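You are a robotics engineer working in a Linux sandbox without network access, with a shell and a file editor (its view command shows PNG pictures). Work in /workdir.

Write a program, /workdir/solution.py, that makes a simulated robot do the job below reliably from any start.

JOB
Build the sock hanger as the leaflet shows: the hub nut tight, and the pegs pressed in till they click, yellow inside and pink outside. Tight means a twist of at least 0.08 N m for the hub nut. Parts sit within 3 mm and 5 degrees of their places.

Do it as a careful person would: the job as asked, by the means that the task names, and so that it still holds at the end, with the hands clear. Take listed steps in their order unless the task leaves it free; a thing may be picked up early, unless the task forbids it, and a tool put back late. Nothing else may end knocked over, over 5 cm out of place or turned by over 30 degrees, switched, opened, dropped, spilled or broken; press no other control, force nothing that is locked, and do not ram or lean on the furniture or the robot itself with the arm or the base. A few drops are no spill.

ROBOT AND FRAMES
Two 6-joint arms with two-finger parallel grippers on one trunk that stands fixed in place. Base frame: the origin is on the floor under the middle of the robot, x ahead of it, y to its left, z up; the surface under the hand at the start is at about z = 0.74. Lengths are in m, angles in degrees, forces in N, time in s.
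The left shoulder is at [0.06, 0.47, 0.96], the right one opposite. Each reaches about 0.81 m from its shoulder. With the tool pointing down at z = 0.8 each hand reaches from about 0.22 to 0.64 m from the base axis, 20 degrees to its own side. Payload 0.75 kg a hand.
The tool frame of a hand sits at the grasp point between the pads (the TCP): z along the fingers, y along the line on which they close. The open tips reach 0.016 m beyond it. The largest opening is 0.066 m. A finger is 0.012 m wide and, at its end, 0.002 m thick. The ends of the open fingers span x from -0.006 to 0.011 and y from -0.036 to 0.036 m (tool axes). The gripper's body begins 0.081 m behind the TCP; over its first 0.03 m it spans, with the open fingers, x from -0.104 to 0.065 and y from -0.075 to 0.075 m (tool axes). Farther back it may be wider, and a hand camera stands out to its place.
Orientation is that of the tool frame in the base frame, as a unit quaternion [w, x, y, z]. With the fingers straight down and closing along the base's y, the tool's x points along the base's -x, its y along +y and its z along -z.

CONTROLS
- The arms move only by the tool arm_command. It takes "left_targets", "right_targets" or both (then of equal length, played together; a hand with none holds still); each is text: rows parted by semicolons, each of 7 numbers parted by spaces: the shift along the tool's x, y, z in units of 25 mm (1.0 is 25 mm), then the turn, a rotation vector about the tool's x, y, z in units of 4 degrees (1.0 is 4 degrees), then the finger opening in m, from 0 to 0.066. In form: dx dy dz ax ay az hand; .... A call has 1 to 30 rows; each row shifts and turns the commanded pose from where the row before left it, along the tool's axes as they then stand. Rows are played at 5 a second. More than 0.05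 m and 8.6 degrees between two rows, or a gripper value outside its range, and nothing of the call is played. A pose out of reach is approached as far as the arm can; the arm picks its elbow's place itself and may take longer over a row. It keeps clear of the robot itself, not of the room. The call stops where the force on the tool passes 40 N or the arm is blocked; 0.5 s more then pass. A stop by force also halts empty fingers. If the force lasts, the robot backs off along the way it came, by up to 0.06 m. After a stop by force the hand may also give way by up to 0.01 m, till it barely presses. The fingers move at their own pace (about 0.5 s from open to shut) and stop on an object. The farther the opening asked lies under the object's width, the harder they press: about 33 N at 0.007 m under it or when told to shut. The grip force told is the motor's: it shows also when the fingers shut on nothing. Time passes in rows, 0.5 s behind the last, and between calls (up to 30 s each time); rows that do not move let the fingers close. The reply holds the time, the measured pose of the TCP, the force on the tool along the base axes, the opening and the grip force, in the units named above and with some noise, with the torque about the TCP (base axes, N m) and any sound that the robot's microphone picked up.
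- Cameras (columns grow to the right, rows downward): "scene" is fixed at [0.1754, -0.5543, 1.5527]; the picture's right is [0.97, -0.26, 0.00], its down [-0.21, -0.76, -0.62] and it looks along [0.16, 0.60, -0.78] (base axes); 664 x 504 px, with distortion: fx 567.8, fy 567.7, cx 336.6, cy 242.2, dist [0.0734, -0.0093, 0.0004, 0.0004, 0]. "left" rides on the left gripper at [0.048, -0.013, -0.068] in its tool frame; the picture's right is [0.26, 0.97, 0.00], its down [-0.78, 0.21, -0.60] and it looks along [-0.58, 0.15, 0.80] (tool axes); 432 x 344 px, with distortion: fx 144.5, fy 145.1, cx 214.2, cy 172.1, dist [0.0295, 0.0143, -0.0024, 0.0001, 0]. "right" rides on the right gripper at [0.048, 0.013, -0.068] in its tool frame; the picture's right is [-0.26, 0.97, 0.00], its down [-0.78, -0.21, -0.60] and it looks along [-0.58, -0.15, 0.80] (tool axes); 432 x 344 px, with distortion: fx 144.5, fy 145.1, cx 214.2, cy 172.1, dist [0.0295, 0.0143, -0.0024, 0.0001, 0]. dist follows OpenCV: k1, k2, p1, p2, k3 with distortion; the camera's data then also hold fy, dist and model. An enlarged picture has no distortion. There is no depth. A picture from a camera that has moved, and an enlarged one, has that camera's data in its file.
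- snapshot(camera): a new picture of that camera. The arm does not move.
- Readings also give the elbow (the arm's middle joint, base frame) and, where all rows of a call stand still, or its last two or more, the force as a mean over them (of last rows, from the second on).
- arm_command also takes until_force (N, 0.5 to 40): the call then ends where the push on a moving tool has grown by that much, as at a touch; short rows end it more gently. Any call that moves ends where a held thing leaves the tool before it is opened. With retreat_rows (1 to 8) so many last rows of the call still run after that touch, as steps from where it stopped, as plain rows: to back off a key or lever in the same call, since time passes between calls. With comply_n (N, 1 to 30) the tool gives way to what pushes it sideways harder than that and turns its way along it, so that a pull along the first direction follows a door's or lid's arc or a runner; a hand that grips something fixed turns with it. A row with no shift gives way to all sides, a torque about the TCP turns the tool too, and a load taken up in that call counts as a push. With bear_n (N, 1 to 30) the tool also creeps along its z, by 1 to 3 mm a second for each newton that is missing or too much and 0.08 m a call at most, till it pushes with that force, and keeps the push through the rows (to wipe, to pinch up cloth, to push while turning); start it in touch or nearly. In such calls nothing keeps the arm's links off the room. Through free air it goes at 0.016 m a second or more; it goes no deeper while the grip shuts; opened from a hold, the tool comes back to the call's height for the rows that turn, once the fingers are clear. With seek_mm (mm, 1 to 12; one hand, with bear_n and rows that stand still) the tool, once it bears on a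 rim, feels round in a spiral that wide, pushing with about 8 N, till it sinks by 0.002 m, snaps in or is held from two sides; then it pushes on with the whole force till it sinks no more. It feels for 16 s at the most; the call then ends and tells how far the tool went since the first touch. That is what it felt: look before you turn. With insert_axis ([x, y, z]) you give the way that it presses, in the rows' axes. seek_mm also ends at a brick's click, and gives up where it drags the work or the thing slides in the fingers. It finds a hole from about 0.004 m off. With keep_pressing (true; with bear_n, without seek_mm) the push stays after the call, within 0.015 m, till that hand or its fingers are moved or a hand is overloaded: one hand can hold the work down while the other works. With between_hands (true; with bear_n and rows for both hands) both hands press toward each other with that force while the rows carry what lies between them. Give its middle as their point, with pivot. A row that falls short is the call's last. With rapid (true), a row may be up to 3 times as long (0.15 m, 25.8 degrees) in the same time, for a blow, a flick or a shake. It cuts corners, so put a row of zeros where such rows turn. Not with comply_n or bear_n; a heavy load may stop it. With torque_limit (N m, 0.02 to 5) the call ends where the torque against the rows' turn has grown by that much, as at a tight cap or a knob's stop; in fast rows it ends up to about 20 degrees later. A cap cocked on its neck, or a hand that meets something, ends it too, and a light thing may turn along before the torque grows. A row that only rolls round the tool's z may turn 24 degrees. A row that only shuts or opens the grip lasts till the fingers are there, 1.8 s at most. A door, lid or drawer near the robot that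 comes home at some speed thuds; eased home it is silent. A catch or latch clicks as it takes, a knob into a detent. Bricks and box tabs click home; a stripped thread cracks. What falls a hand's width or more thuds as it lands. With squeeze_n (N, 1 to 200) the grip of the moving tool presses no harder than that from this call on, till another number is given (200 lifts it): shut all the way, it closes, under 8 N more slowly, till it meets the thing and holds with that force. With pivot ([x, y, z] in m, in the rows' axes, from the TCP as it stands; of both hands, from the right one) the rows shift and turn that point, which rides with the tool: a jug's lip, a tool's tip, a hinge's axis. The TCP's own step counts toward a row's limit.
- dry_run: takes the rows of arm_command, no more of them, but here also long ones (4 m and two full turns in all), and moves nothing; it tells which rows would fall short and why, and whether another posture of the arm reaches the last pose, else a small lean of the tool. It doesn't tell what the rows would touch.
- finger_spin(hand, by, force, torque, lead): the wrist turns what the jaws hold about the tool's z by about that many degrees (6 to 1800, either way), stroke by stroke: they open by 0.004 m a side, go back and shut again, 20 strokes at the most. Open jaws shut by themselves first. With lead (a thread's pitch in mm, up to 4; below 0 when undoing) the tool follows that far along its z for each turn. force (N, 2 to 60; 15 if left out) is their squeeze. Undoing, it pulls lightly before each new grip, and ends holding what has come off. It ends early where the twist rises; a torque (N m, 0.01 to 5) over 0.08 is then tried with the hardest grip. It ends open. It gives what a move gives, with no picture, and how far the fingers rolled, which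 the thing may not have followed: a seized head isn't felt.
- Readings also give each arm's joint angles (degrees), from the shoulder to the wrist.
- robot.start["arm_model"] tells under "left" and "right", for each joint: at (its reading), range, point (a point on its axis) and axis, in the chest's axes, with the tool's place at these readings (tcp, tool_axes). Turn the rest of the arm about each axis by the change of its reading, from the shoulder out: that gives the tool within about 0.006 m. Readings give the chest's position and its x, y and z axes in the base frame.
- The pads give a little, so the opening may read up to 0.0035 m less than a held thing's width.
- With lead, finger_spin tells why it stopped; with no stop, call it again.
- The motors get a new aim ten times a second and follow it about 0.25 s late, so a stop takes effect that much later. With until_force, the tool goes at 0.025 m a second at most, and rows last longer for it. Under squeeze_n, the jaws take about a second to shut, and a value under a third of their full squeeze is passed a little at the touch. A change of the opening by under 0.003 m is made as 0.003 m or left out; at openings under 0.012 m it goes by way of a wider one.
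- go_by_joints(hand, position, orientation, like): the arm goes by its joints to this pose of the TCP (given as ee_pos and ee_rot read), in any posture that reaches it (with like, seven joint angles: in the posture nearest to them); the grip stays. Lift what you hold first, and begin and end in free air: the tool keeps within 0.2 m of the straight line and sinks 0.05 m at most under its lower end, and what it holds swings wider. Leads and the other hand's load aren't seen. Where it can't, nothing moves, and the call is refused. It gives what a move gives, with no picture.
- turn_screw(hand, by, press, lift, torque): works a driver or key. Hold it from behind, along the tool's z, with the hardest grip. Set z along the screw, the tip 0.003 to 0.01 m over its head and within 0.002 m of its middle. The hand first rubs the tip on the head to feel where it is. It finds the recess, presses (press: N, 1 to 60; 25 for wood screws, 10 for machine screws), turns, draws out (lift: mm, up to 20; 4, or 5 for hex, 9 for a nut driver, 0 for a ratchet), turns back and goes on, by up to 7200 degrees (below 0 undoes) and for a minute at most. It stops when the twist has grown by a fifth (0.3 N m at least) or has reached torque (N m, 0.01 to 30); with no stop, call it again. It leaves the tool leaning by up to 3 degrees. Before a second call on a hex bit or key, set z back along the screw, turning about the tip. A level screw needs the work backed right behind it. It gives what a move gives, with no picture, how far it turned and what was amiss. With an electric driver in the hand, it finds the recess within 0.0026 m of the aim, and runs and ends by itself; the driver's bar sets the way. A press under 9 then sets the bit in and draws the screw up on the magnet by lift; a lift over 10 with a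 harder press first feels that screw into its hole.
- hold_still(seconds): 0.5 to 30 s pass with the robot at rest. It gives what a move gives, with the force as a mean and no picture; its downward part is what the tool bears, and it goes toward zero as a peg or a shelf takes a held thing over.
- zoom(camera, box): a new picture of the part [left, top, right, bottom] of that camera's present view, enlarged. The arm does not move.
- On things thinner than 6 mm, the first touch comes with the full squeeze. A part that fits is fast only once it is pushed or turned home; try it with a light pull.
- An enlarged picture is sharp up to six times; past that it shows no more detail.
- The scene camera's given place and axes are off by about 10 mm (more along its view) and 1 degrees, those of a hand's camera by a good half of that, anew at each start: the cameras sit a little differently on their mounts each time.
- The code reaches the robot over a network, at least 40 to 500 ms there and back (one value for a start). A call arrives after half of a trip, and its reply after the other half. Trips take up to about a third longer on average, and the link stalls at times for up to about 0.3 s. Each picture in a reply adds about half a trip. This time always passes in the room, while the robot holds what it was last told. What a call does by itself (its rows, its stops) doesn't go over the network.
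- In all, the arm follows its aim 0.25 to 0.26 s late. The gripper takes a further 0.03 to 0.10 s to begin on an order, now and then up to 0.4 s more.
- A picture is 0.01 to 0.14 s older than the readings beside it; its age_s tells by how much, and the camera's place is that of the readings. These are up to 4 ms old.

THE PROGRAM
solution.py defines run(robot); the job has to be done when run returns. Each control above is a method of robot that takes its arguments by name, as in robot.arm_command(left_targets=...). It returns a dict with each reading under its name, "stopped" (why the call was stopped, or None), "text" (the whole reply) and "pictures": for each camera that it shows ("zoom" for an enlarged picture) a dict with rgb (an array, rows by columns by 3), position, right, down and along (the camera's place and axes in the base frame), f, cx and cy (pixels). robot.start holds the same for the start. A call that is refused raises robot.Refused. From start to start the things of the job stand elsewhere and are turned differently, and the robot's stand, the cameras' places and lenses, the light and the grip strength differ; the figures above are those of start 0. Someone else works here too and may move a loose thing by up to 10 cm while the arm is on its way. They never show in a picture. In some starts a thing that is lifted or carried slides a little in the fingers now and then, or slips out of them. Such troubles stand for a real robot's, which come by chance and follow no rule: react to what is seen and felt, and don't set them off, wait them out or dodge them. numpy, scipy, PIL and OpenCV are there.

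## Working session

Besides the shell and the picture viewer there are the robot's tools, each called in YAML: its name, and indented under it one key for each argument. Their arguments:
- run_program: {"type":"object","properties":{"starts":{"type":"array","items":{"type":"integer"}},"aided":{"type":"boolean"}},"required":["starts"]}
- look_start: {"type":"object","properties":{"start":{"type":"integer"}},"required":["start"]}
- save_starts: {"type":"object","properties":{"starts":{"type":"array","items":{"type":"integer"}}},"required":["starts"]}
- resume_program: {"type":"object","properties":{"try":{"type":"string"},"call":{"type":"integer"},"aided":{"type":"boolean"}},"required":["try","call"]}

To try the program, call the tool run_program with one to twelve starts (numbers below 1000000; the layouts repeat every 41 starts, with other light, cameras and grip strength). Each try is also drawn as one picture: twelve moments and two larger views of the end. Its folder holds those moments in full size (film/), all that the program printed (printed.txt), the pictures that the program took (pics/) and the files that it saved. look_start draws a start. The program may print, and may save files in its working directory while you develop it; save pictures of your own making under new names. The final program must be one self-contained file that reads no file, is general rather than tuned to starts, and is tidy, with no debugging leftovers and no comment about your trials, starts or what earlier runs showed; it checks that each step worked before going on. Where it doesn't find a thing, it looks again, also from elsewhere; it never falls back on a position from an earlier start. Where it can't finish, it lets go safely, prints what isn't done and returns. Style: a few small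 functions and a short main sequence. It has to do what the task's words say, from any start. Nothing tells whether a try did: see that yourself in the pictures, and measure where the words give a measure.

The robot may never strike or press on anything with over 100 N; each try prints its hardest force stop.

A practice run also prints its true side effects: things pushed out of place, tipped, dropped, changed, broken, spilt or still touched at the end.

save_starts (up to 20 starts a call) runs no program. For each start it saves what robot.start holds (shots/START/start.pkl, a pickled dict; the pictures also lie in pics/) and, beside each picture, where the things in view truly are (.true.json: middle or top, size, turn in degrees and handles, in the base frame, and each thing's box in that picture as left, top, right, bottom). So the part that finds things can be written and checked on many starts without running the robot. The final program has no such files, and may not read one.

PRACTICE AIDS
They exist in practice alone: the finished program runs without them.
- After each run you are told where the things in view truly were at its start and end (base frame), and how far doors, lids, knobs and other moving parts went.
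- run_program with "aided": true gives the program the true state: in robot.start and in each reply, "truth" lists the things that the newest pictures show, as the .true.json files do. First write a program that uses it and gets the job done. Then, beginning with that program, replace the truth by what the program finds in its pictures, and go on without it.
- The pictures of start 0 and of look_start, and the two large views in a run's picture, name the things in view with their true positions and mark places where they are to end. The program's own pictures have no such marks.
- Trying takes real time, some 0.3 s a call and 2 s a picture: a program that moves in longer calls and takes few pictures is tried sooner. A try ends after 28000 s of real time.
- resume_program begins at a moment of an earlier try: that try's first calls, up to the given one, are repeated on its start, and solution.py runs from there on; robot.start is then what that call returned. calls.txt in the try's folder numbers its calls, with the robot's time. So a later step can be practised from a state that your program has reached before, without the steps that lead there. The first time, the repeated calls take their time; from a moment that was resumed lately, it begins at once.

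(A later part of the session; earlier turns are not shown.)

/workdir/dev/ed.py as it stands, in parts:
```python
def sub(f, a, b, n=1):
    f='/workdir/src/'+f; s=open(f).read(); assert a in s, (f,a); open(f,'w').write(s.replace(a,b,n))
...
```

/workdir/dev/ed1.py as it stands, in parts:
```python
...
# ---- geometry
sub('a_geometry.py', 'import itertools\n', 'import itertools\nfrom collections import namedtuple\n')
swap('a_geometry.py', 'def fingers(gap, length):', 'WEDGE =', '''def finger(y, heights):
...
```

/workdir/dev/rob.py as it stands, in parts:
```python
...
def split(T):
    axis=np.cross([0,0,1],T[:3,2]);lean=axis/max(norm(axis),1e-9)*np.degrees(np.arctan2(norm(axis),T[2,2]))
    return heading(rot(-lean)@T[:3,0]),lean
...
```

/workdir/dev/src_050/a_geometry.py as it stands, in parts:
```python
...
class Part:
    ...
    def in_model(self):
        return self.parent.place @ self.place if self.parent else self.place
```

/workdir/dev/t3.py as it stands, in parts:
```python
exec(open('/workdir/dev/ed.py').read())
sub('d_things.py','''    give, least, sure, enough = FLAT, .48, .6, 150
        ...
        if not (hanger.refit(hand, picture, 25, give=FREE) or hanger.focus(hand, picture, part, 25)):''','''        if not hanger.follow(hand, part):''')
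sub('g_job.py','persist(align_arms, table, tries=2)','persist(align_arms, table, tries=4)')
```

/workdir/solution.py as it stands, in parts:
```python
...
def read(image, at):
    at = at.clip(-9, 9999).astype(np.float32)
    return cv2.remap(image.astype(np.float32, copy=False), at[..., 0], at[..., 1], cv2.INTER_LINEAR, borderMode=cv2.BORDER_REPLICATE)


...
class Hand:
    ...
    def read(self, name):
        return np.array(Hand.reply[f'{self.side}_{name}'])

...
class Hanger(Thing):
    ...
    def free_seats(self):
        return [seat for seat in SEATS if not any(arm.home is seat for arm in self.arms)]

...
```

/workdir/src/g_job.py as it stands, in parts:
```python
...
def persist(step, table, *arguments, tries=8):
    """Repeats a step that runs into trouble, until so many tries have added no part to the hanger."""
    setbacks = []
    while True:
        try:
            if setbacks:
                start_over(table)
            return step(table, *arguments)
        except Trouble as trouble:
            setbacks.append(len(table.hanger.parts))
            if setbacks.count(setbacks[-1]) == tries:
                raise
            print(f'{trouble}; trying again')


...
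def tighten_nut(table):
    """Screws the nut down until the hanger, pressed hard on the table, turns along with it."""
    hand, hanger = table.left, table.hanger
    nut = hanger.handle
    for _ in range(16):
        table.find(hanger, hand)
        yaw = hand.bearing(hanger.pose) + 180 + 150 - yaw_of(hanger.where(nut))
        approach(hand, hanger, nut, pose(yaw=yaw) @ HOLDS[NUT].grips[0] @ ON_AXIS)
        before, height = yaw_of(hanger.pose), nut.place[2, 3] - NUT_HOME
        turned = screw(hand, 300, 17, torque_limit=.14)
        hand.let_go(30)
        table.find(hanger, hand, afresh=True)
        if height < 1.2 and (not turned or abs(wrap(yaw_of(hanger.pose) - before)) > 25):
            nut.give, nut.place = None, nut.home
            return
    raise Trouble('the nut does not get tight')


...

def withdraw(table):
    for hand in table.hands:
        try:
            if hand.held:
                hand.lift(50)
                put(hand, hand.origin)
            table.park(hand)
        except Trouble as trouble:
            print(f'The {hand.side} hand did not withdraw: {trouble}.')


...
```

View /workdir/dev/a.png

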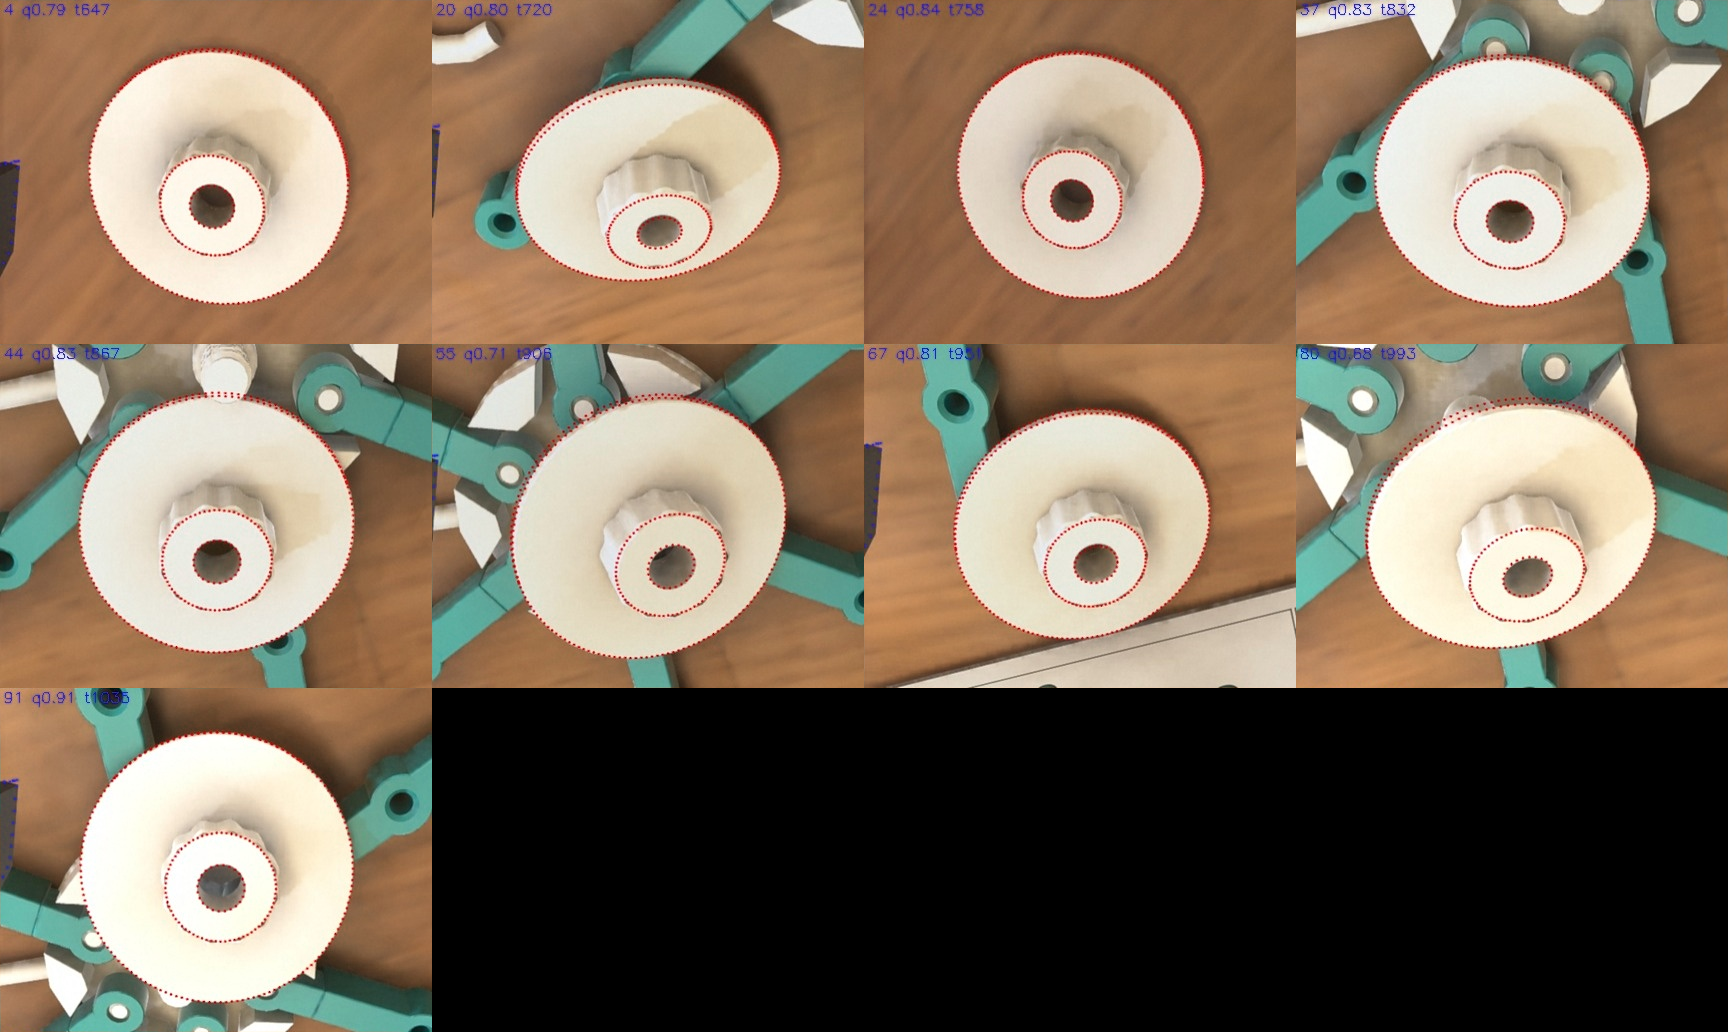

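```bash
cd /workdir; python - <<'EOF'
exec(open('/workdir/dev/ed.py').read())
sub('g_job.py',"            nut.give, nut.place = None, nut.home\n","            nut.give, nut.place, nut.fast = None, nut.home, True\n")
sub('g_job.py','''def withdraw(table):''','''def undone(hanger):
    fast = [part.shape.colour for part in hanger.parts if part.fast]
    return (f'{len(hanger.free_seats())} arms to seat, {1 - fast.count("white")} nut to tighten, '
            f'{6 - fast.count("yellow")} yellow and {6 - fast.count("pink")} pink pegs to press in')


def withdraw(table):''')
sub('g_job.py','''    except Trouble as trouble:
        print(f'Not finished: {trouble}.')''','''    except (Trouble, ValueError) as trouble:
        print(f'Not finished: {trouble}. Left: {undone(table.hanger)}.')''')
sub('a_geometry.py','''        return self.parent.place @ self.place if self.parent else self.place
''','''        return self.parent.place @ self.place if self.parent else self.place
''')
EOF
./build.sh; cat > dev/lint.py <<'EOF'
import ast,re,collections
s=open('/workdir/solution.py').read(); t=ast.parse(s)
used=collections.Counter([n.id for n in ast.walk(t) if isinstance(n,ast.Name) and isinstance(n.ctx,ast.Load)]+[n.attr for n in ast.walk(t) if isinstance(n,ast.Attribute) and isinstance(n.ctx,ast.Load)])
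for n in ast.walk(t):
    if isinstance(n,(ast.FunctionDef,ast.ClassDef)) and not used[n.name] and not n.name.startswith('__'): print('unused def',n.name)
    if isinstance(n,ast.Name) and isinstance(n.ctx,ast.Store) and not used[n.id] and n.id!='_': print('unused name',n.id,n.lineno)
    if isinstance(n,ast.Attribute) and isinstance(n.ctx,ast.Store) and not used[n.attr]: print('unused attr',n.attr,n.lineno)
    if isinstance(n,(ast.Import,ast.ImportFrom)):
        for a in n.names:
            if not used[a.asname or a.name]: print('unused import',a.name)
    if isinstance(n,ast.FunctionDef):
        loads={m.id for m in ast.walk(n) if isinstance(m,ast.Name) and isinstance(m.ctx,ast.Load)}
        for m in ast.walk(n):
            if isinstance(m,ast.Name) and isinstance(m.ctx,ast.Store) and m.id not in loads and m.id!='_': print('unused local',n.name,m.id)
        for a in n.args.args:
            if a.arg not in loads and a.arg!='self': print('unused arg',n.name,a.arg)
        if n.end_lineno-n.lineno>30: print('long',n.name,n.end_lineno-n.lineno)
L=s.split('\n'); print(len(L),'lines; longest',max(map(len,L)),'over 130:',sum(len(l)>130 for l in L), 'triple blanks',s.count('\n\n\n\n'), 'end',repr(s[-30:]))
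EOF
python dev/lint.py; cat dev/chk.py; ./build.sh dev/log.py
```

```text
long track 40
unused def run
unused arg possible picture
unused arg hinders points
unused arg focus part
unused arg follow part
1631 lines; longest 139 over 130: 10 triple blanks 0 end "nger)}.')\n    withdraw(table)\n"
import sys,glob,pickle,numpy as np,re
np.set_printoptions(precision=1,suppress=True,linewidth=200)
def R(a): a=np.radians(a); return np.array([[np.cos(a),-np.sin(a)],[np.sin(a),np.cos(a)]])
for d in sorted(glob.glob(f'/workdir/runs/{sys.argv[1]}*')):
    try: T=pickle.load(open((d+'/truth0.pkl' if glob.glob(d+'/truth0.pkl') else d+'/truth.pkl'),'rb'))
    except Exception: print(d,'no truth'); continue
    g=lambda k:[t for t in T if k in t['name']]
    if not g('hub'): print(d,'no hub'); continue
    hub=g('hub')[0]; arms=g('hanger arm'); c=np.mean([np.array(a['centre'][:2])*1000-R(a['yaw'])@[83,0] for a in arms],0)
    sw=np.array([(a['yaw']-hub['yaw']+30)%60-30 for a in arms])
    print(d.split('/')[-1],len(arms),'swing',sw,'nut',[round(n['centre'][2]*1000,1) for n in g('nut')],'pegs',len(g('peg')))
    for col in ('yellow','pink'):
        P=g(col); e=[]
        for p in P:
            v=np.array(p['centre'][:2])*1000-c; k=round((np.degrees(np.arctan2(v[1],v[0]))-hub['yaw'])/60); a=hub['yaw']+60*k
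            e.append((np.linalg.norm(v-R(a)@[83 if col=='yellow' else 138,0]),(p['yaw']-a+90)%180-90,p['centre'][2]*1000,p['tilt']))
        if e: e=np.array(e); print('   ',col,'off',e[:,0],'yaw',e[:,1],'z',e[:,2].max(),'tilt',e[:,3].max())
```

run_program:
  starts: [82,84,87,88,91,92,93,100,103,106,109,112]
  aided: true

```text
start 82: the program ran to its end; ended at 2807 s after 1849 calls; force stops 0; side effects: none; picture: runs/052_start82/film.png
truly, at the start (base frame, m): hanger hub middle [0.399, -0.007, 0.755], turned -135.0 degrees; hanger arm middle [0.194, 0.219, 0.748], turned -106.0 degrees; hanger arm middle [0.273, 0.178, 0.748], turned -109.0 degrees; hanger arm middle [0.382, 0.315, 0.748], turned 51.0 degrees; hanger arm middle [0.5, 0.187, 0.748], turned 89.0 degrees; hanger arm middle [0.502, 0.341, 0.748], turned 91.0 degrees; hanger arm middle [0.385, 0.158, 0.748], turned -2.0 degrees; yellow hanger peg middle [0.373, -0.192, 0.783], turned 34.0 degrees; pink hanger peg middle [0.425, -0.268, 0.783], turned 34.0 degrees; yellow hanger peg middle [0.29, -0.249, 0.783], turned 34.0 degrees; pink hanger peg middle [0.342, -0.325, 0.783], turned 34.0 degrees; yellow hanger peg middle [0.316, -0.287, 0.783], turned 34.0 degrees; pink hanger peg middle [0.306, -0.183, 0.783], turned 34.0 degrees; yellow hanger peg middle [0.358, -0.259, 0.783], turned 34.0 degrees; pink hanger peg middle [0.383, -0.297, 0.783], turned 34.0 degrees; yellow hanger peg middle [0.264, -0.211, 0.783], turned 34.0 degrees
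truly, at the end (base frame, m): hanger hub middle [0.394, 0.157, 0.755], turned -178.0 degrees; hanger arm middle [0.431, 0.278, 0.748], turned 62.0 degrees; hanger arm middle [0.309, 0.2, 0.748], turned -177.0 degrees; hanger arm middle [0.354, 0.131, 0.748], turned -117.0 degrees; hanger arm middle [0.475, 0.208, 0.748], turned 2.0 degrees; hanger arm middle [0.347, 0.274, 0.748], turned 123.0 degrees; hanger arm middle [0.437, 0.134, 0.748], turned -58.0 degrees; yellow hanger peg middle [0.354, 0.131, 0.783], turned -117.0 degrees; pink hanger peg middle [0.466, 0.088, 0.783], turned -57.0 degrees; yellow hanger peg middle [0.347, 0.274, 0.783], turned 123.0 degrees; pink hanger peg middle [0.255, 0.198, 0.783], turned -178.0 degrees; yellow hanger peg middle [0.437, 0.134, 0.783], turned -57.0 degrees; pink hanger peg middle [0.456, 0.326, 0.783], turned 61.0 degrees; yellow hanger peg middle [0.475, 0.208, 0.783], turned 1.0 degrees; pink hanger peg middle [0.329, 0.082, 0.783], turned -117.0 degrees; yellow hanger peg middle [0.43, 0.278, 0.783], turned 61.0 degrees
fingers left [-6.6 -0.  -2.3  0.  -0.6  0.3] f2
fingers right [-3.   2.4 -3.9 -0.3 -0.  -0.6] f4
a part slipped out of the fingers; trying again
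cpu 382 frames 483 pictures 340

start 84: the program ran to its end; ended at 714 s after 533 calls; force stops 0; side effects: none; picture: runs/052_start84/film.png
truly, at the start (base frame, m): hanger hub middle [0.406, 0.101, 0.755], turned -62.0 degrees; hanger arm middle [0.307, 0.436, 0.748], turned -72.0 degrees; hanger arm middle [0.317, 0.255, 0.748], turned 163.0 degrees; hanger arm middle [0.408, 0.38, 0.748], turned -76.0 degrees; hanger arm middle [0.543, 0.231, 0.748], turned -12.0 degrees; hanger arm middle [0.486, 0.501, 0.748], turned 91.0 degrees; hanger arm middle [0.513, 0.351, 0.748], turned -85.0 degrees; yellow hanger peg middle [0.495, -0.141, 0.783], turned 5.0 degrees; pink hanger peg middle [0.503, -0.233, 0.783], turned 5.0 degrees; yellow hanger peg middle [0.396, -0.149, 0.783], turned 5.0 degrees; pink hanger peg middle [0.403, -0.241, 0.783], turned 5.0 degrees; yellow hanger peg middle [0.399, -0.195, 0.783], turned 5.0 degrees; pink hanger peg middle [0.442, -0.099, 0.783], turned 5.0 degrees; yellow hanger peg middle [0.449, -0.191, 0.783], turned 5.0 degrees; pink hanger peg middle [0.453, -0.237, 0.783], turned 5.0 degrees; yellow hanger peg middle [0.392, -0.103, 0.783], turned 5.0 degrees
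truly, at the end (base frame, m): hanger hub middle [0.435, 0.129, 0.755], turned -73.0 degrees; hanger arm middle [0.332, 0.056, 0.748], turned -134.0 degrees; hanger arm middle [0.415, 0.037, 0.748], turned -72.0 degrees; hanger arm middle [0.447, 0.177, 0.748], turned 47.0 degrees; hanger arm middle [0.471, 0.098, 0.748], turned -12.0 degrees; hanger arm middle [0.309, 0.136, 0.748], turned 166.0 degrees; hanger arm middle [0.366, 0.195, 0.748], turned 106.0 degrees; yellow hanger peg middle [0.495, -0.141, 0.783], turned 5.0 degrees; pink hanger peg middle [0.503, -0.233, 0.783], turned 5.0 degrees; yellow hanger peg middle [0.396, -0.149, 0.783], turned 5.0 degrees; pink hanger peg middle [0.403, -0.241, 0.783], turned 5.0 degrees; yellow hanger peg middle [0.399, -0.195, 0.783], turned 5.0 degrees; pink hanger peg middle [0.442, -0.099, 0.783], turned 5.0 degrees; yellow hanger peg middle [0.449, -0.191, 0.783], turned 5.0 degrees; pink hanger peg middle [0.453, -0.237, 0.783], turned 5.0 degrees; yellow hanger peg middle [0.392, -0.103, 0.783], turned 5.0 degrees
fingers left [ 9.5  2.1  1.   0.2 -0.4  0.4] f2
fingers right [-4.4 -2.  -0.3 -0.3 -0.  -0.7] f4
the nut is out of reach; trying again
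the nut is out of reach; trying again
the nut is out of reach; trying again
the nut is out of reach; trying again
the nut is out of reach; trying again
the nut is out of reach; trying again
the nut is out of reach; trying again
Not finished: the nut is out of reach. Left: 0 arms to seat, 1 nut to tighten, 6 yellow and 6 pink pegs to press in.
cpu 75 frames 206 pictures 143

start 87: the program ran to its end; ended at 2674 s after 2109 calls; force stops 0; side effects: none; picture: runs/052_start87/film.png
truly, at the start (base frame, m): hanger hub middle [0.498, 0.059, 0.755], turned 0.0 degrees; hanger arm middle [0.334, 0.56, 0.748], turned 99.0 degrees; hanger arm middle [0.379, 0.394, 0.748], turned -86.0 degrees; hanger arm middle [0.552, 0.242, 0.748], turned 171.0 degrees; hanger arm middle [0.55, 0.365, 0.748], turned 50.0 degrees; hanger arm middle [0.596, 0.544, 0.748], turned 168.0 degrees; yellow hanger peg middle [0.466, -0.142, 0.783], turned -4.0 degrees; pink hanger peg middle [0.46, -0.234, 0.783], turned -4.0 degrees; yellow hanger peg middle [0.366, -0.136, 0.783], turned -4.0 degrees; pink hanger peg middle [0.36, -0.228, 0.783], turned -4.0 degrees; yellow hanger peg middle [0.363, -0.182, 0.783], turned -4.0 degrees; pink hanger peg middle [0.419, -0.093, 0.783], turned -4.0 degrees; yellow hanger peg middle [0.413, -0.185, 0.783], turned -4.0 degrees; pink hanger peg middle [0.41, -0.231, 0.783], turned -4.0 degrees; yellow hanger peg middle [0.369, -0.09, 0.783], turned -4.0 degrees; pink hanger peg middle [0.463, -0.188, 0.783], turned -4.0 degrees
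truly, at the end (base frame, m): hanger hub middle [0.49, 0.421, 0.755], turned -166.0 degrees; hanger arm middle [0.503, 0.546, 0.748], turned 73.0 degrees; hanger arm middle [0.398, 0.447, 0.748], turned -166.0 degrees; hanger arm middle [0.56, 0.487, 0.748], turned 14.0 degrees; hanger arm middle [0.421, 0.526, 0.748], turned 134.0 degrees; hanger arm middle [0.456, 0.387, 0.748], turned -106.0 degrees; hanger arm middle [0.536, 0.407, 0.748], turned -46.0 degrees; yellow hanger peg middle [0.456, 0.387, 0.783], turned -105.0 degrees; pink hanger peg middle [0.612, 0.5, 0.783], turned 15.0 degrees; yellow hanger peg middle [0.56, 0.487, 0.783], turned 14.0 degrees; pink hanger peg middle [0.345, 0.434, 0.783], turned -167.0 degrees; yellow hanger peg middle [0.398, 0.447, 0.783], turned -166.0 degrees; pink hanger peg middle [0.383, 0.565, 0.783], turned 134.0 degrees; yellow hanger peg middle [0.421, 0.526, 0.783], turned 134.0 degrees; pink hanger peg middle [0.441, 0.334, 0.783], turned -105.0 degrees; yellow hanger peg middle [0.536, 0.407, 0.783], turned -46.0 degrees
fingers left [-16.3  -8.6  -9.    0.1   0.4   0.3] f2
fingers right [-4.2 -4.5 -3.9 -0.  -0.1 -0.1] f4
the hub is not where it was; trying again
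cpu 404 frames 514 pictures 361

start 88: the program ran to its end; ended at 2274 s after 1652 calls; force stops 0; side effects: none; picture: runs/052_start88/film.png
truly, at the start (base frame, m): hanger hub middle [0.509, -0.018, 0.755], turned 104.0 degrees; hanger arm middle [0.306, 0.075, 0.748], turned -107.0 degrees; hanger arm middle [0.684, 0.316, 0.748], turned -73.0 degrees; hanger arm middle [0.584, 0.15, 0.748], turned -40.0 degrees; hanger arm middle [0.337, 0.302, 0.748], turned -81.0 degrees; hanger arm middle [0.429, 0.314, 0.748], turned -97.0 degrees; yellow hanger peg middle [0.583, -0.343, 0.783], turned -10.0 degrees; pink hanger peg middle [0.568, -0.434, 0.783], turned -10.0 degrees; yellow hanger peg middle [0.485, -0.326, 0.783], turned -10.0 degrees; pink hanger peg middle [0.469, -0.417, 0.783], turned -10.0 degrees; yellow hanger peg middle [0.477, -0.371, 0.783], turned -10.0 degrees; pink hanger peg middle [0.542, -0.289, 0.783], turned -10.0 degrees; yellow hanger peg middle [0.526, -0.38, 0.783], turned -10.0 degrees; pink hanger peg middle [0.518, -0.425, 0.783], turned -10.0 degrees; yellow hanger peg middle [0.493, -0.281, 0.783], turned -10.0 degrees; pink hanger peg middle [0.576, -0.388, 0.783], turned -10.0 degrees
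truly, at the end (base frame, m): hanger hub middle [0.438, 0.208, 0.755], turned -89.0 degrees; hanger arm middle [0.462, 0.251, 0.748], turned 31.0 degrees; hanger arm middle [0.321, 0.163, 0.748], turned -148.0 degrees; hanger arm middle [0.389, 0.29, 0.748], turned 91.0 degrees; hanger arm middle [0.393, 0.124, 0.748], turned -89.0 degrees; hanger arm middle [0.318, 0.247, 0.748], turned 151.0 degrees; hanger arm middle [0.464, 0.168, 0.748], turned -28.0 degrees; yellow hanger peg middle [0.318, 0.247, 0.783], turned 151.0 degrees; pink hanger peg middle [0.274, 0.133, 0.783], turned -148.0 degrees; yellow hanger peg middle [0.389, 0.29, 0.783], turned 91.0 degrees; pink hanger peg middle [0.388, 0.345, 0.783], turned 92.0 degrees; yellow hanger peg middle [0.462, 0.251, 0.784], turned 30.0 degrees; pink hanger peg middle [0.509, 0.279, 0.783], turned 31.0 degrees; yellow hanger peg middle [0.393, 0.124, 0.783], turned -92.0 degrees; pink hanger peg middle [0.393, 0.069, 0.783], turned -90.0 degrees; yellow hanger peg middle [0.464, 0.168, 0.783], turned -29.0 degrees
fingers left [-1.7  0.8  2.7  0.2 -0.3  0.5] f2
fingers right [ 3.9 -1.6  4.1  0.2 -0.5  0.1] f4
a part slipped out of the fingers; trying again
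cpu 296 frames 455 pictures 313

start 91: the program ran to its end; ended at 2538 s after 1928 calls; force stops 0; side effects: none; picture: runs/052_start91/film.png
truly, at the start (base frame, m): hanger hub middle [0.456, 0.097, 0.755], turned -97.0 degrees; hanger arm middle [0.219, 0.415, 0.748], turned -71.0 degrees; hanger arm middle [0.406, 0.207, 0.748], turned 18.0 degrees; hanger arm middle [0.272, 0.138, 0.748], turned 102.0 degrees; hanger arm middle [0.347, 0.395, 0.748], turned -42.0 degrees; hanger arm middle [0.486, 0.269, 0.748], turned -5.0 degrees; hanger arm middle [0.549, 0.403, 0.748], turned 87.0 degrees; yellow hanger peg middle [0.424, -0.224, 0.783], turned -32.0 degrees; pink hanger peg middle [0.374, -0.302, 0.783], turned -32.0 degrees; yellow hanger peg middle [0.339, -0.171, 0.783], turned -32.0 degrees; pink hanger peg middle [0.29, -0.248, 0.783], turned -32.0 degrees; yellow hanger peg middle [0.315, -0.21, 0.783], turned -32.0 degrees; pink hanger peg middle [0.406, -0.159, 0.783], turned -32.0 degrees; yellow hanger peg middle [0.357, -0.236, 0.783], turned -32.0 degrees; pink hanger peg middle [0.332, -0.275, 0.783], turned -32.0 degrees; yellow hanger peg middle [0.364, -0.132, 0.783], turned -32.0 degrees
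truly, at the end (base frame, m): hanger hub middle [0.433, 0.238, 0.755], turned -56.0 degrees; hanger arm middle [0.476, 0.217, 0.748], turned 3.0 degrees; hanger arm middle [0.31, 0.207, 0.748], turned -177.0 degrees; hanger arm middle [0.348, 0.282, 0.748], turned 123.0 degrees; hanger arm middle [0.439, 0.142, 0.748], turned -57.0 degrees; hanger arm middle [0.356, 0.138, 0.748], turned -117.0 degrees; hanger arm middle [0.431, 0.286, 0.748], turned 63.0 degrees; yellow hanger peg middle [0.348, 0.282, 0.783], turned 122.0 degrees; pink hanger peg middle [0.469, 0.097, 0.783], turned -57.0 degrees; yellow hanger peg middle [0.431, 0.286, 0.783], turned 64.0 degrees; pink hanger peg middle [0.317, 0.327, 0.783], turned 124.0 degrees; yellow hanger peg middle [0.356, 0.138, 0.783], turned -119.0 degrees; pink hanger peg middle [0.255, 0.204, 0.783], turned -177.0 degrees; yellow hanger peg middle [0.31, 0.207, 0.783], turned -178.0 degrees; pink hanger peg middle [0.456, 0.335, 0.783], turned 64.0 degrees; yellow hanger peg middle [0.476, 0.217, 0.783], turned 2.0 degrees
fingers left [ 1.3  2.3  1.4  0.2 -0.5  0.2] f2
fingers right [-6.8  0.2 -7.1  0.1 -0.1 -0.2] f4
cpu 354 frames 499 pictures 329

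start 92: the program ran to its end; ended at 917 s after 598 calls; force stops 0; side effects: none; picture: runs/052_start92/film.png
truly, at the start (base frame, m): hanger hub middle [0.41, 0.077, 0.755], turned 52.0 degrees; hanger arm middle [0.331, 0.405, 0.748], turned -80.0 degrees; hanger arm middle [0.399, 0.376, 0.748], turned -85.0 degrees; hanger arm middle [0.47, 0.434, 0.748], turned -80.0 degrees; hanger arm middle [0.616, 0.15, 0.748], turned 2.0 degrees; hanger arm middle [0.531, 0.277, 0.748], turned 108.0 degrees; hanger arm middle [0.584, 0.438, 0.748], turned 18.0 degrees; yellow hanger peg middle [0.586, -0.231, 0.783], turned -32.0 degrees; pink hanger peg middle [0.537, -0.309, 0.783], turned -32.0 degrees; yellow hanger peg middle [0.502, -0.178, 0.783], turned -32.0 degrees; pink hanger peg middle [0.453, -0.256, 0.783], turned -32.0 degrees; yellow hanger peg middle [0.477, -0.217, 0.783], turned -32.0 degrees; pink hanger peg middle [0.568, -0.165, 0.783], turned -32.0 degrees; yellow hanger peg middle [0.519, -0.243, 0.783], turned -32.0 degrees; pink hanger peg middle [0.495, -0.282, 0.783], turned -32.0 degrees; yellow hanger peg middle [0.526, -0.139, 0.783], turned -32.0 degrees
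truly, at the end (base frame, m): hanger hub middle [0.402, 0.208, 0.755], turned 52.0 degrees; hanger arm middle [0.389, 0.112, 0.748], turned -127.0 degrees; hanger arm middle [0.49, 0.245, 0.748], turned 53.0 degrees; hanger arm middle [0.408, 0.256, 0.748], turned 113.0 degrees; hanger arm middle [0.522, 0.168, 0.748], turned -7.0 degrees; hanger arm middle [0.472, 0.102, 0.748], turned -67.0 degrees; hanger arm middle [0.357, 0.191, 0.748], turned 172.0 degrees; yellow hanger peg middle [0.586, -0.231, 0.783], turned -32.0 degrees; pink hanger peg middle [0.537, -0.309, 0.783], turned -32.0 degrees; yellow hanger peg middle [0.502, -0.178, 0.783], turned -32.0 degrees; pink hanger peg middle [0.453, -0.256, 0.783], turned -32.0 degrees; yellow hanger peg middle [0.477, -0.217, 0.783], turned -32.0 degrees; pink hanger peg middle [0.568, -0.165, 0.783], turned -32.0 degrees; yellow hanger peg middle [0.519, -0.243, 0.783], turned -32.0 degrees; pink hanger peg middle [0.495, -0.282, 0.783], turned -32.0 degrees; yellow hanger peg middle [0.526, -0.139, 0.783], turned -32.0 degrees
fingers left [ 1.5 -6.   7.4 -0.1 -0.6 -0.1] f2
fingers right [ 2.6  0.9 -5.8 -0.  -0.6  0.2] f4
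the nut is out of reach; trying again
the nut is out of reach; trying again
the nut is out of reach; trying again
the nut is out of reach; trying again
the nut is out of reach; trying again
the nut is out of reach; trying again
the nut is out of reach; trying again
Not finished: the nut is out of reach. Left: 0 arms to seat, 1 nut to tighten, 6 yellow and 6 pink pegs to press in.
cpu 78 frames 221 pictures 155

start 93: the program ran to its end; ended at 2527 s after 1845 calls; force stops 0; side effects: none; picture: runs/052_start93/film.png
truly, at the start (base frame, m): hanger hub middle [0.377, 0.13, 0.755], turned -90.0 degrees; hanger arm middle [0.228, 0.336, 0.748], turned -141.0 degrees; hanger arm middle [0.617, 0.369, 0.748], turned 10.0 degrees; hanger arm middle [0.353, 0.514, 0.748], turned 119.0 degrees; hanger arm middle [0.301, 0.224, 0.748], turned 165.0 degrees; hanger arm middle [0.49, 0.284, 0.748], turned -94.0 degrees; hanger arm middle [0.414, 0.332, 0.748], turned -88.0 degrees; yellow hanger peg middle [0.384, -0.117, 0.783], turned 11.0 degrees; pink hanger peg middle [0.401, -0.208, 0.783], turned 11.0 degrees; yellow hanger peg middle [0.285, -0.136, 0.783], turned 11.0 degrees; pink hanger peg middle [0.302, -0.226, 0.783], turned 11.0 degrees; yellow hanger peg middle [0.294, -0.181, 0.783], turned 11.0 degrees; pink hanger peg middle [0.326, -0.081, 0.783], turned 11.0 degrees; yellow hanger peg middle [0.343, -0.172, 0.783], turned 11.0 degrees; pink hanger peg middle [0.352, -0.217, 0.783], turned 11.0 degrees; yellow hanger peg middle [0.277, -0.091, 0.783], turned 11.0 degrees
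truly, at the end (base frame, m): hanger hub middle [0.429, 0.243, 0.755], turned -50.0 degrees; hanger arm middle [0.31, 0.199, 0.748], turned -172.0 degrees; hanger arm middle [0.445, 0.149, 0.748], turned -50.0 degrees; hanger arm middle [0.421, 0.29, 0.748], turned 69.0 degrees; hanger arm middle [0.339, 0.277, 0.748], turned 129.0 degrees; hanger arm middle [0.364, 0.135, 0.748], turned -109.0 degrees; hanger arm middle [0.474, 0.227, 0.748], turned 10.0 degrees; yellow hanger peg middle [0.473, 0.227, 0.783], turned 10.0 degrees; pink hanger peg middle [0.48, 0.107, 0.783], turned -50.0 degrees; yellow hanger peg middle [0.421, 0.29, 0.783], turned 70.0 degrees; pink hanger peg middle [0.44, 0.342, 0.783], turned 67.0 degrees; yellow hanger peg middle [0.31, 0.2, 0.783], turned -171.0 degrees; pink hanger peg middle [0.528, 0.237, 0.783], turned 10.0 degrees; yellow hanger peg middle [0.445, 0.149, 0.783], turned -50.0 degrees; pink hanger peg middle [0.305, 0.32, 0.783], turned 128.0 degrees; yellow hanger peg middle [0.339, 0.277, 0.783], turned 129.0 degrees
fingers left [-1.  -0.7  1.5 -0.  -0.5 -0.1] f2
fingers right [-8.1  1.8  2.3 -0.2  0.2  0.1] f4
cpu 360 frames 483 pictures 322

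start 100: the program ran to its end; ended at 2594 s after 1881 calls; force stops 0; side effects: none; picture: runs/052_start100/film.png
truly, at the start (base frame, m): hanger hub middle [0.458, -0.005, 0.755], turned 164.0 degrees; hanger arm middle [0.281, 0.357, 0.748], turned -83.0 degrees; hanger arm middle [0.298, 0.212, 0.748], turned -66.0 degrees; hanger arm middle [0.549, 0.446, 0.748], turned -7.0 degrees; hanger arm middle [0.463, 0.187, 0.748], turned -114.0 degrees; hanger arm middle [0.714, 0.305, 0.748], turned -62.0 degrees; hanger arm middle [0.382, 0.368, 0.748], turned -140.0 degrees; yellow hanger peg middle [0.475, -0.201, 0.783], turned 26.0 degrees; pink hanger peg middle [0.515, -0.284, 0.783], turned 26.0 degrees; yellow hanger peg middle [0.385, -0.245, 0.783], turned 26.0 degrees; pink hanger peg middle [0.425, -0.327, 0.783], turned 26.0 degrees; yellow hanger peg middle [0.405, -0.286, 0.783], turned 26.0 degrees; pink hanger peg middle [0.41, -0.181, 0.783], turned 26.0 degrees; yellow hanger peg middle [0.45, -0.264, 0.783], turned 26.0 degrees; pink hanger peg middle [0.47, -0.306, 0.783], turned 26.0 degrees; yellow hanger peg middle [0.365, -0.203, 0.783], turned 26.0 degrees
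truly, at the end (base frame, m): hanger hub middle [0.377, 0.263, 0.755], turned 40.0 degrees; hanger arm middle [0.472, 0.279, 0.748], turned 40.0 degrees; hanger arm middle [0.486, 0.198, 0.748], turned -20.0 degrees; hanger arm middle [0.394, 0.308, 0.748], turned 99.0 degrees; hanger arm middle [0.33, 0.254, 0.748], turned 161.0 degrees; hanger arm middle [0.345, 0.173, 0.748], turned -140.0 degrees; hanger arm middle [0.422, 0.144, 0.748], turned -80.0 degrees; yellow hanger peg middle [0.345, 0.173, 0.783], turned -139.0 degrees; pink hanger peg middle [0.537, 0.18, 0.783], turned -20.0 degrees; yellow hanger peg middle [0.486, 0.198, 0.783], turned -20.0 degrees; pink hanger peg middle [0.386, 0.362, 0.783], turned 97.0 degrees; yellow hanger peg middle [0.422, 0.145, 0.783], turned -81.0 degrees; pink hanger peg middle [0.303, 0.138, 0.783], turned -142.0 degrees; yellow hanger peg middle [0.472, 0.279, 0.783], turned 39.0 degrees; pink hanger peg middle [0.278, 0.273, 0.783], turned 161.0 degrees; yellow hanger peg middle [0.33, 0.255, 0.783], turned 159.0 degrees
fingers left [-5.  -3.6 -8.7 -0.2 -0.4  0.1] f2
fingers right [-3.4 -1.7  2.4 -0.1  0.1 -0.3] f4
the arm does not go down on its pin; trying again
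cpu 362 frames 521 pictures 338

start 103: the program ran to its end; ended at 2331 s after 1547 calls; force stops 0; side effects: none; picture: runs/052_start103/film.png
truly, at the start (base frame, m): hanger hub middle [0.354, -0.039, 0.755], turned 82.0 degrees; hanger arm middle [0.292, 0.163, 0.748], turned -80.0 degrees; hanger arm middle [0.364, 0.31, 0.748], turned -95.0 degrees; hanger arm middle [0.517, 0.243, 0.748], turned 46.0 degrees; hanger arm middle [0.423, 0.145, 0.748], turned -172.0 degrees; hanger arm middle [0.646, 0.262, 0.748], turned -120.0 degrees; hanger arm middle [0.456, 0.086, 0.748], turned -13.0 degrees; yellow hanger peg middle [0.436, -0.256, 0.783], turned -1.0 degrees; pink hanger peg middle [0.435, -0.348, 0.783], turned -1.0 degrees; yellow hanger peg middle [0.336, -0.254, 0.783], turned -1.0 degrees; pink hanger peg middle [0.335, -0.346, 0.783], turned -1.0 degrees; yellow hanger peg middle [0.336, -0.3, 0.783], turned -1.0 degrees; pink hanger peg middle [0.387, -0.209, 0.783], turned -1.0 degrees; yellow hanger peg middle [0.386, -0.301, 0.783], turned -1.0 degrees; pink hanger peg middle [0.385, -0.347, 0.783], turned -1.0 degrees; yellow hanger peg middle [0.337, -0.208, 0.783], turned -1.0 degrees
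truly, at the end (base frame, m): hanger hub middle [0.425, 0.263, 0.755], turned -23.0 degrees; hanger arm middle [0.341, 0.169, 0.748], turned -142.0 degrees; hanger arm middle [0.473, 0.27, 0.748], turned 37.0 degrees; hanger arm middle [0.483, 0.188, 0.748], turned -22.0 degrees; hanger arm middle [0.417, 0.137, 0.748], turned -83.0 degrees; hanger arm middle [0.396, 0.302, 0.748], turned 97.0 degrees; hanger arm middle [0.33, 0.252, 0.748], turned 157.0 degrees; yellow hanger peg middle [0.341, 0.17, 0.783], turned -143.0 degrees; pink hanger peg middle [0.534, 0.168, 0.783], turned -20.0 degrees; yellow hanger peg middle [0.417, 0.138, 0.783], turned -83.0 degrees; pink hanger peg middle [0.279, 0.273, 0.783], turned 158.0 degrees; yellow hanger peg middle [0.396, 0.302, 0.783], turned 97.0 degrees; pink hanger peg middle [0.39, 0.356, 0.783], turned -85.0 degrees; yellow hanger peg middle [0.473, 0.27, 0.783], turned 36.0 degrees; pink hanger peg middle [0.297, 0.136, 0.783], turned -142.0 degrees; yellow hanger peg middle [0.484, 0.188, 0.783], turned -22.0 degrees
fingers left [-0.3 -2.3  0.5  0.1 -0.2  0.4] f2
fingers right [ 0.3  1.   9.  -0.2 -0.4 -0. ] f4
cpu 284 frames 421 pictures 288

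start 106: the program ran to its end; ended at 2967 s after 1781 calls; force stops 0; side effects: none; picture: runs/052_start106/film.png
truly, at the start (base frame, m): hanger hub middle [0.262, -0.071, 0.755], turned -158.0 degrees; hanger arm middle [0.235, 0.102, 0.748], turned 136.0 degrees; hanger arm middle [0.549, 0.295, 0.748], turned -49.0 degrees; hanger arm middle [0.321, 0.288, 0.748], turned -110.0 degrees; hanger arm middle [0.208, 0.294, 0.748], turned 55.0 degrees; hanger arm middle [0.401, 0.267, 0.748], turned -74.0 degrees; hanger arm middle [0.467, 0.281, 0.748], turned -83.0 degrees; yellow hanger peg middle [0.39, -0.368, 0.783], turned -26.0 degrees; pink hanger peg middle [0.35, -0.451, 0.783], turned -26.0 degrees; yellow hanger peg middle [0.3, -0.325, 0.783], turned -26.0 degrees; pink hanger peg middle [0.26, -0.408, 0.783], turned -26.0 degrees; yellow hanger peg middle [0.28, -0.366, 0.783], turned -26.0 degrees; pink hanger peg middle [0.365, -0.305, 0.783], turned -26.0 degrees; yellow hanger peg middle [0.325, -0.388, 0.783], turned -26.0 degrees; pink hanger peg middle [0.305, -0.429, 0.783], turned -26.0 degrees; yellow hanger peg middle [0.32, -0.283, 0.783], turned -26.0 degrees
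truly, at the end (base frame, m): hanger hub middle [0.444, 0.208, 0.755], turned -81.0 degrees; hanger arm middle [0.319, 0.231, 0.748], turned 159.0 degrees; hanger arm middle [0.409, 0.119, 0.748], turned -82.0 degrees; hanger arm middle [0.385, 0.283, 0.748], turned 99.0 degrees; hanger arm middle [0.474, 0.17, 0.748], turned -22.0 degrees; hanger arm middle [0.462, 0.252, 0.748], turned 39.0 degrees; hanger arm middle [0.332, 0.149, 0.748], turned -141.0 degrees; yellow hanger peg middle [0.474, 0.17, 0.783], turned -22.0 degrees; pink hanger peg middle [0.525, 0.149, 0.783], turned -22.0 degrees; yellow hanger peg middle [0.32, 0.23, 0.783], turned 158.0 degrees; pink hanger peg middle [0.268, 0.25, 0.783], turned 159.0 degrees; yellow hanger peg middle [0.462, 0.253, 0.783], turned 38.0 degrees; pink hanger peg middle [0.289, 0.115, 0.783], turned -140.0 degrees; yellow hanger peg middle [0.385, 0.283, 0.783], turned 99.0 degrees; pink hanger peg middle [0.376, 0.337, 0.783], turned 98.0 degrees; yellow hanger peg middle [0.332, 0.149, 0.783], turned -141.0 degrees
fingers left [ 1.1 -5.5 -0.7 -0.2 -0.3 -0. ] f2
fingers right [-5.5 -1.1 -0.1 -0.1 -0.4 -0.2] f4
a part slipped out of the fingers; trying again
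an arm was not lying on its feet; trying again
cpu 326 frames 493 pictures 330

start 109: the program ran to its end; ended at 2725 s after 2037 calls; force stops 0; side effects: none; picture: runs/052_start109/film.png
truly, at the start (base frame, m): hanger hub middle [0.452, 0.118, 0.755], turned -101.0 degrees; hanger arm middle [0.295, 0.524, 0.748], turned 84.0 degrees; hanger arm middle [0.423, 0.27, 0.748], turned -102.0 degrees; hanger arm middle [0.609, 0.46, 0.748], turned -107.0 degrees; hanger arm middle [0.351, 0.395, 0.748], turned -85.0 degrees; hanger arm middle [0.504, 0.459, 0.748], turned -102.0 degrees; hanger arm middle [0.259, 0.209, 0.748], turned -36.0 degrees; yellow hanger peg middle [0.542, -0.089, 0.783], turned -9.0 degrees; pink hanger peg middle [0.528, -0.18, 0.783], turned -9.0 degrees; yellow hanger peg middle [0.444, -0.073, 0.783], turned -9.0 degrees; pink hanger peg middle [0.429, -0.164, 0.783], turned -9.0 degrees; yellow hanger peg middle [0.436, -0.118, 0.783], turned -9.0 degrees; pink hanger peg middle [0.5, -0.036, 0.783], turned -9.0 degrees; yellow hanger peg middle [0.486, -0.126, 0.783], turned -9.0 degrees; pink hanger peg middle [0.478, -0.172, 0.783], turned -9.0 degrees; yellow hanger peg middle [0.451, -0.028, 0.783], turned -9.0 degrees
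truly, at the end (base frame, m): hanger hub middle [0.461, 0.448, 0.755], turned 20.0 degrees; hanger arm middle [0.462, 0.322, 0.748], turned -101.0 degrees; hanger arm middle [0.54, 0.35, 0.748], turned -40.0 degrees; hanger arm middle [0.555, 0.431, 0.748], turned 19.0 degrees; hanger arm middle [0.413, 0.457, 0.748], turned 140.0 degrees; hanger arm middle [0.493, 0.485, 0.748], turned 78.0 degrees; hanger arm middle [0.398, 0.376, 0.748], turned -162.0 degrees; yellow hanger peg middle [0.462, 0.322, 0.783], turned 79.0 degrees; pink hanger peg middle [0.371, 0.493, 0.783], turned -40.0 degrees; yellow hanger peg middle [0.492, 0.485, 0.783], turned -102.0 degrees; pink hanger peg middle [0.346, 0.359, 0.783], turned -161.0 degrees; yellow hanger peg middle [0.555, 0.431, 0.783], turned 20.0 degrees; pink hanger peg middle [0.607, 0.449, 0.783], turned -161.0 degrees; yellow hanger peg middle [0.413, 0.457, 0.783], turned -41.0 degrees; pink hanger peg middle [0.451, 0.268, 0.783], turned -100.0 degrees; yellow hanger peg middle [0.398, 0.376, 0.783], turned 18.0 degrees
fingers left [-5.   1.3 -3.   0.2 -0.4  0.5] f2
fingers right [11.  -1.2  7.  -0.  -0.3  0. ] f6
cpu 416 frames 493 pictures 349

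start 112: the program ran to its end; ended at 2813 s after 1991 calls; force stops 0; side effects: none; picture: runs/052_start112/film.png
truly, at the start (base frame, m): hanger hub middle [0.359, 0.007, 0.755], turned -10.0 degrees; hanger arm middle [0.343, 0.46, 0.748], turned 82.0 degrees; hanger arm middle [0.21, 0.375, 0.748], turned -79.0 degrees; hanger arm middle [0.277, 0.399, 0.748], turned -84.0 degrees; hanger arm middle [0.473, 0.491, 0.748], turned -13.0 degrees; hanger arm middle [0.474, 0.323, 0.748], turned -108.0 degrees; hanger arm middle [0.299, 0.177, 0.748], turned 28.0 degrees; yellow hanger peg middle [0.331, -0.206, 0.783], turned 6.0 degrees; pink hanger peg middle [0.34, -0.298, 0.783], turned 6.0 degrees; yellow hanger peg middle [0.231, -0.217, 0.783], turned 6.0 degrees; pink hanger peg middle [0.241, -0.308, 0.783], turned 6.0 degrees; yellow hanger peg middle [0.236, -0.262, 0.783], turned 6.0 degrees; pink hanger peg middle [0.276, -0.166, 0.783], turned 6.0 degrees; yellow hanger peg middle [0.286, -0.257, 0.783], turned 6.0 degrees; pink hanger peg middle [0.291, -0.303, 0.783], turned 6.0 degrees; yellow hanger peg middle [0.227, -0.171, 0.783], turned 6.0 degrees
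truly, at the end (base frame, m): hanger hub middle [0.442, 0.19, 0.755], turned -111.0 degrees; hanger arm middle [0.45, 0.143, 0.748], turned -51.0 degrees; hanger arm middle [0.344, 0.271, 0.748], turned 130.0 degrees; hanger arm middle [0.315, 0.192, 0.748], turned -170.0 degrees; hanger arm middle [0.479, 0.221, 0.748], turned 9.0 degrees; hanger arm middle [0.426, 0.285, 0.748], turned 69.0 degrees; hanger arm middle [0.368, 0.129, 0.748], turned -111.0 degrees; yellow hanger peg middle [0.45, 0.143, 0.783], turned -50.0 degrees; pink hanger peg middle [0.484, 0.101, 0.783], turned -50.0 degrees; yellow hanger peg middle [0.344, 0.271, 0.783], turned 132.0 degrees; pink hanger peg middle [0.308, 0.313, 0.783], turned 130.0 degrees; yellow hanger peg middle [0.479, 0.221, 0.783], turned 9.0 degrees; pink hanger peg middle [0.445, 0.336, 0.783], turned 70.0 degrees; yellow hanger peg middle [0.315, 0.192, 0.783], turned -171.0 degrees; pink hanger peg middle [0.533, 0.23, 0.783], turned 11.0 degrees; yellow hanger peg middle [0.367, 0.13, 0.783], turned -111.0 degrees
fingers left [ 5.7  6.8  7.2 -0.2 -0.2 -0.3] f2
fingers right [ 4.4 -1.1 11.8 -0.3 -0.4 -0.2] f4
a part slipped out of the fingers; trying again
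a part slipped out of the fingers; trying again
cpu 377 frames 513 pictures 358
```

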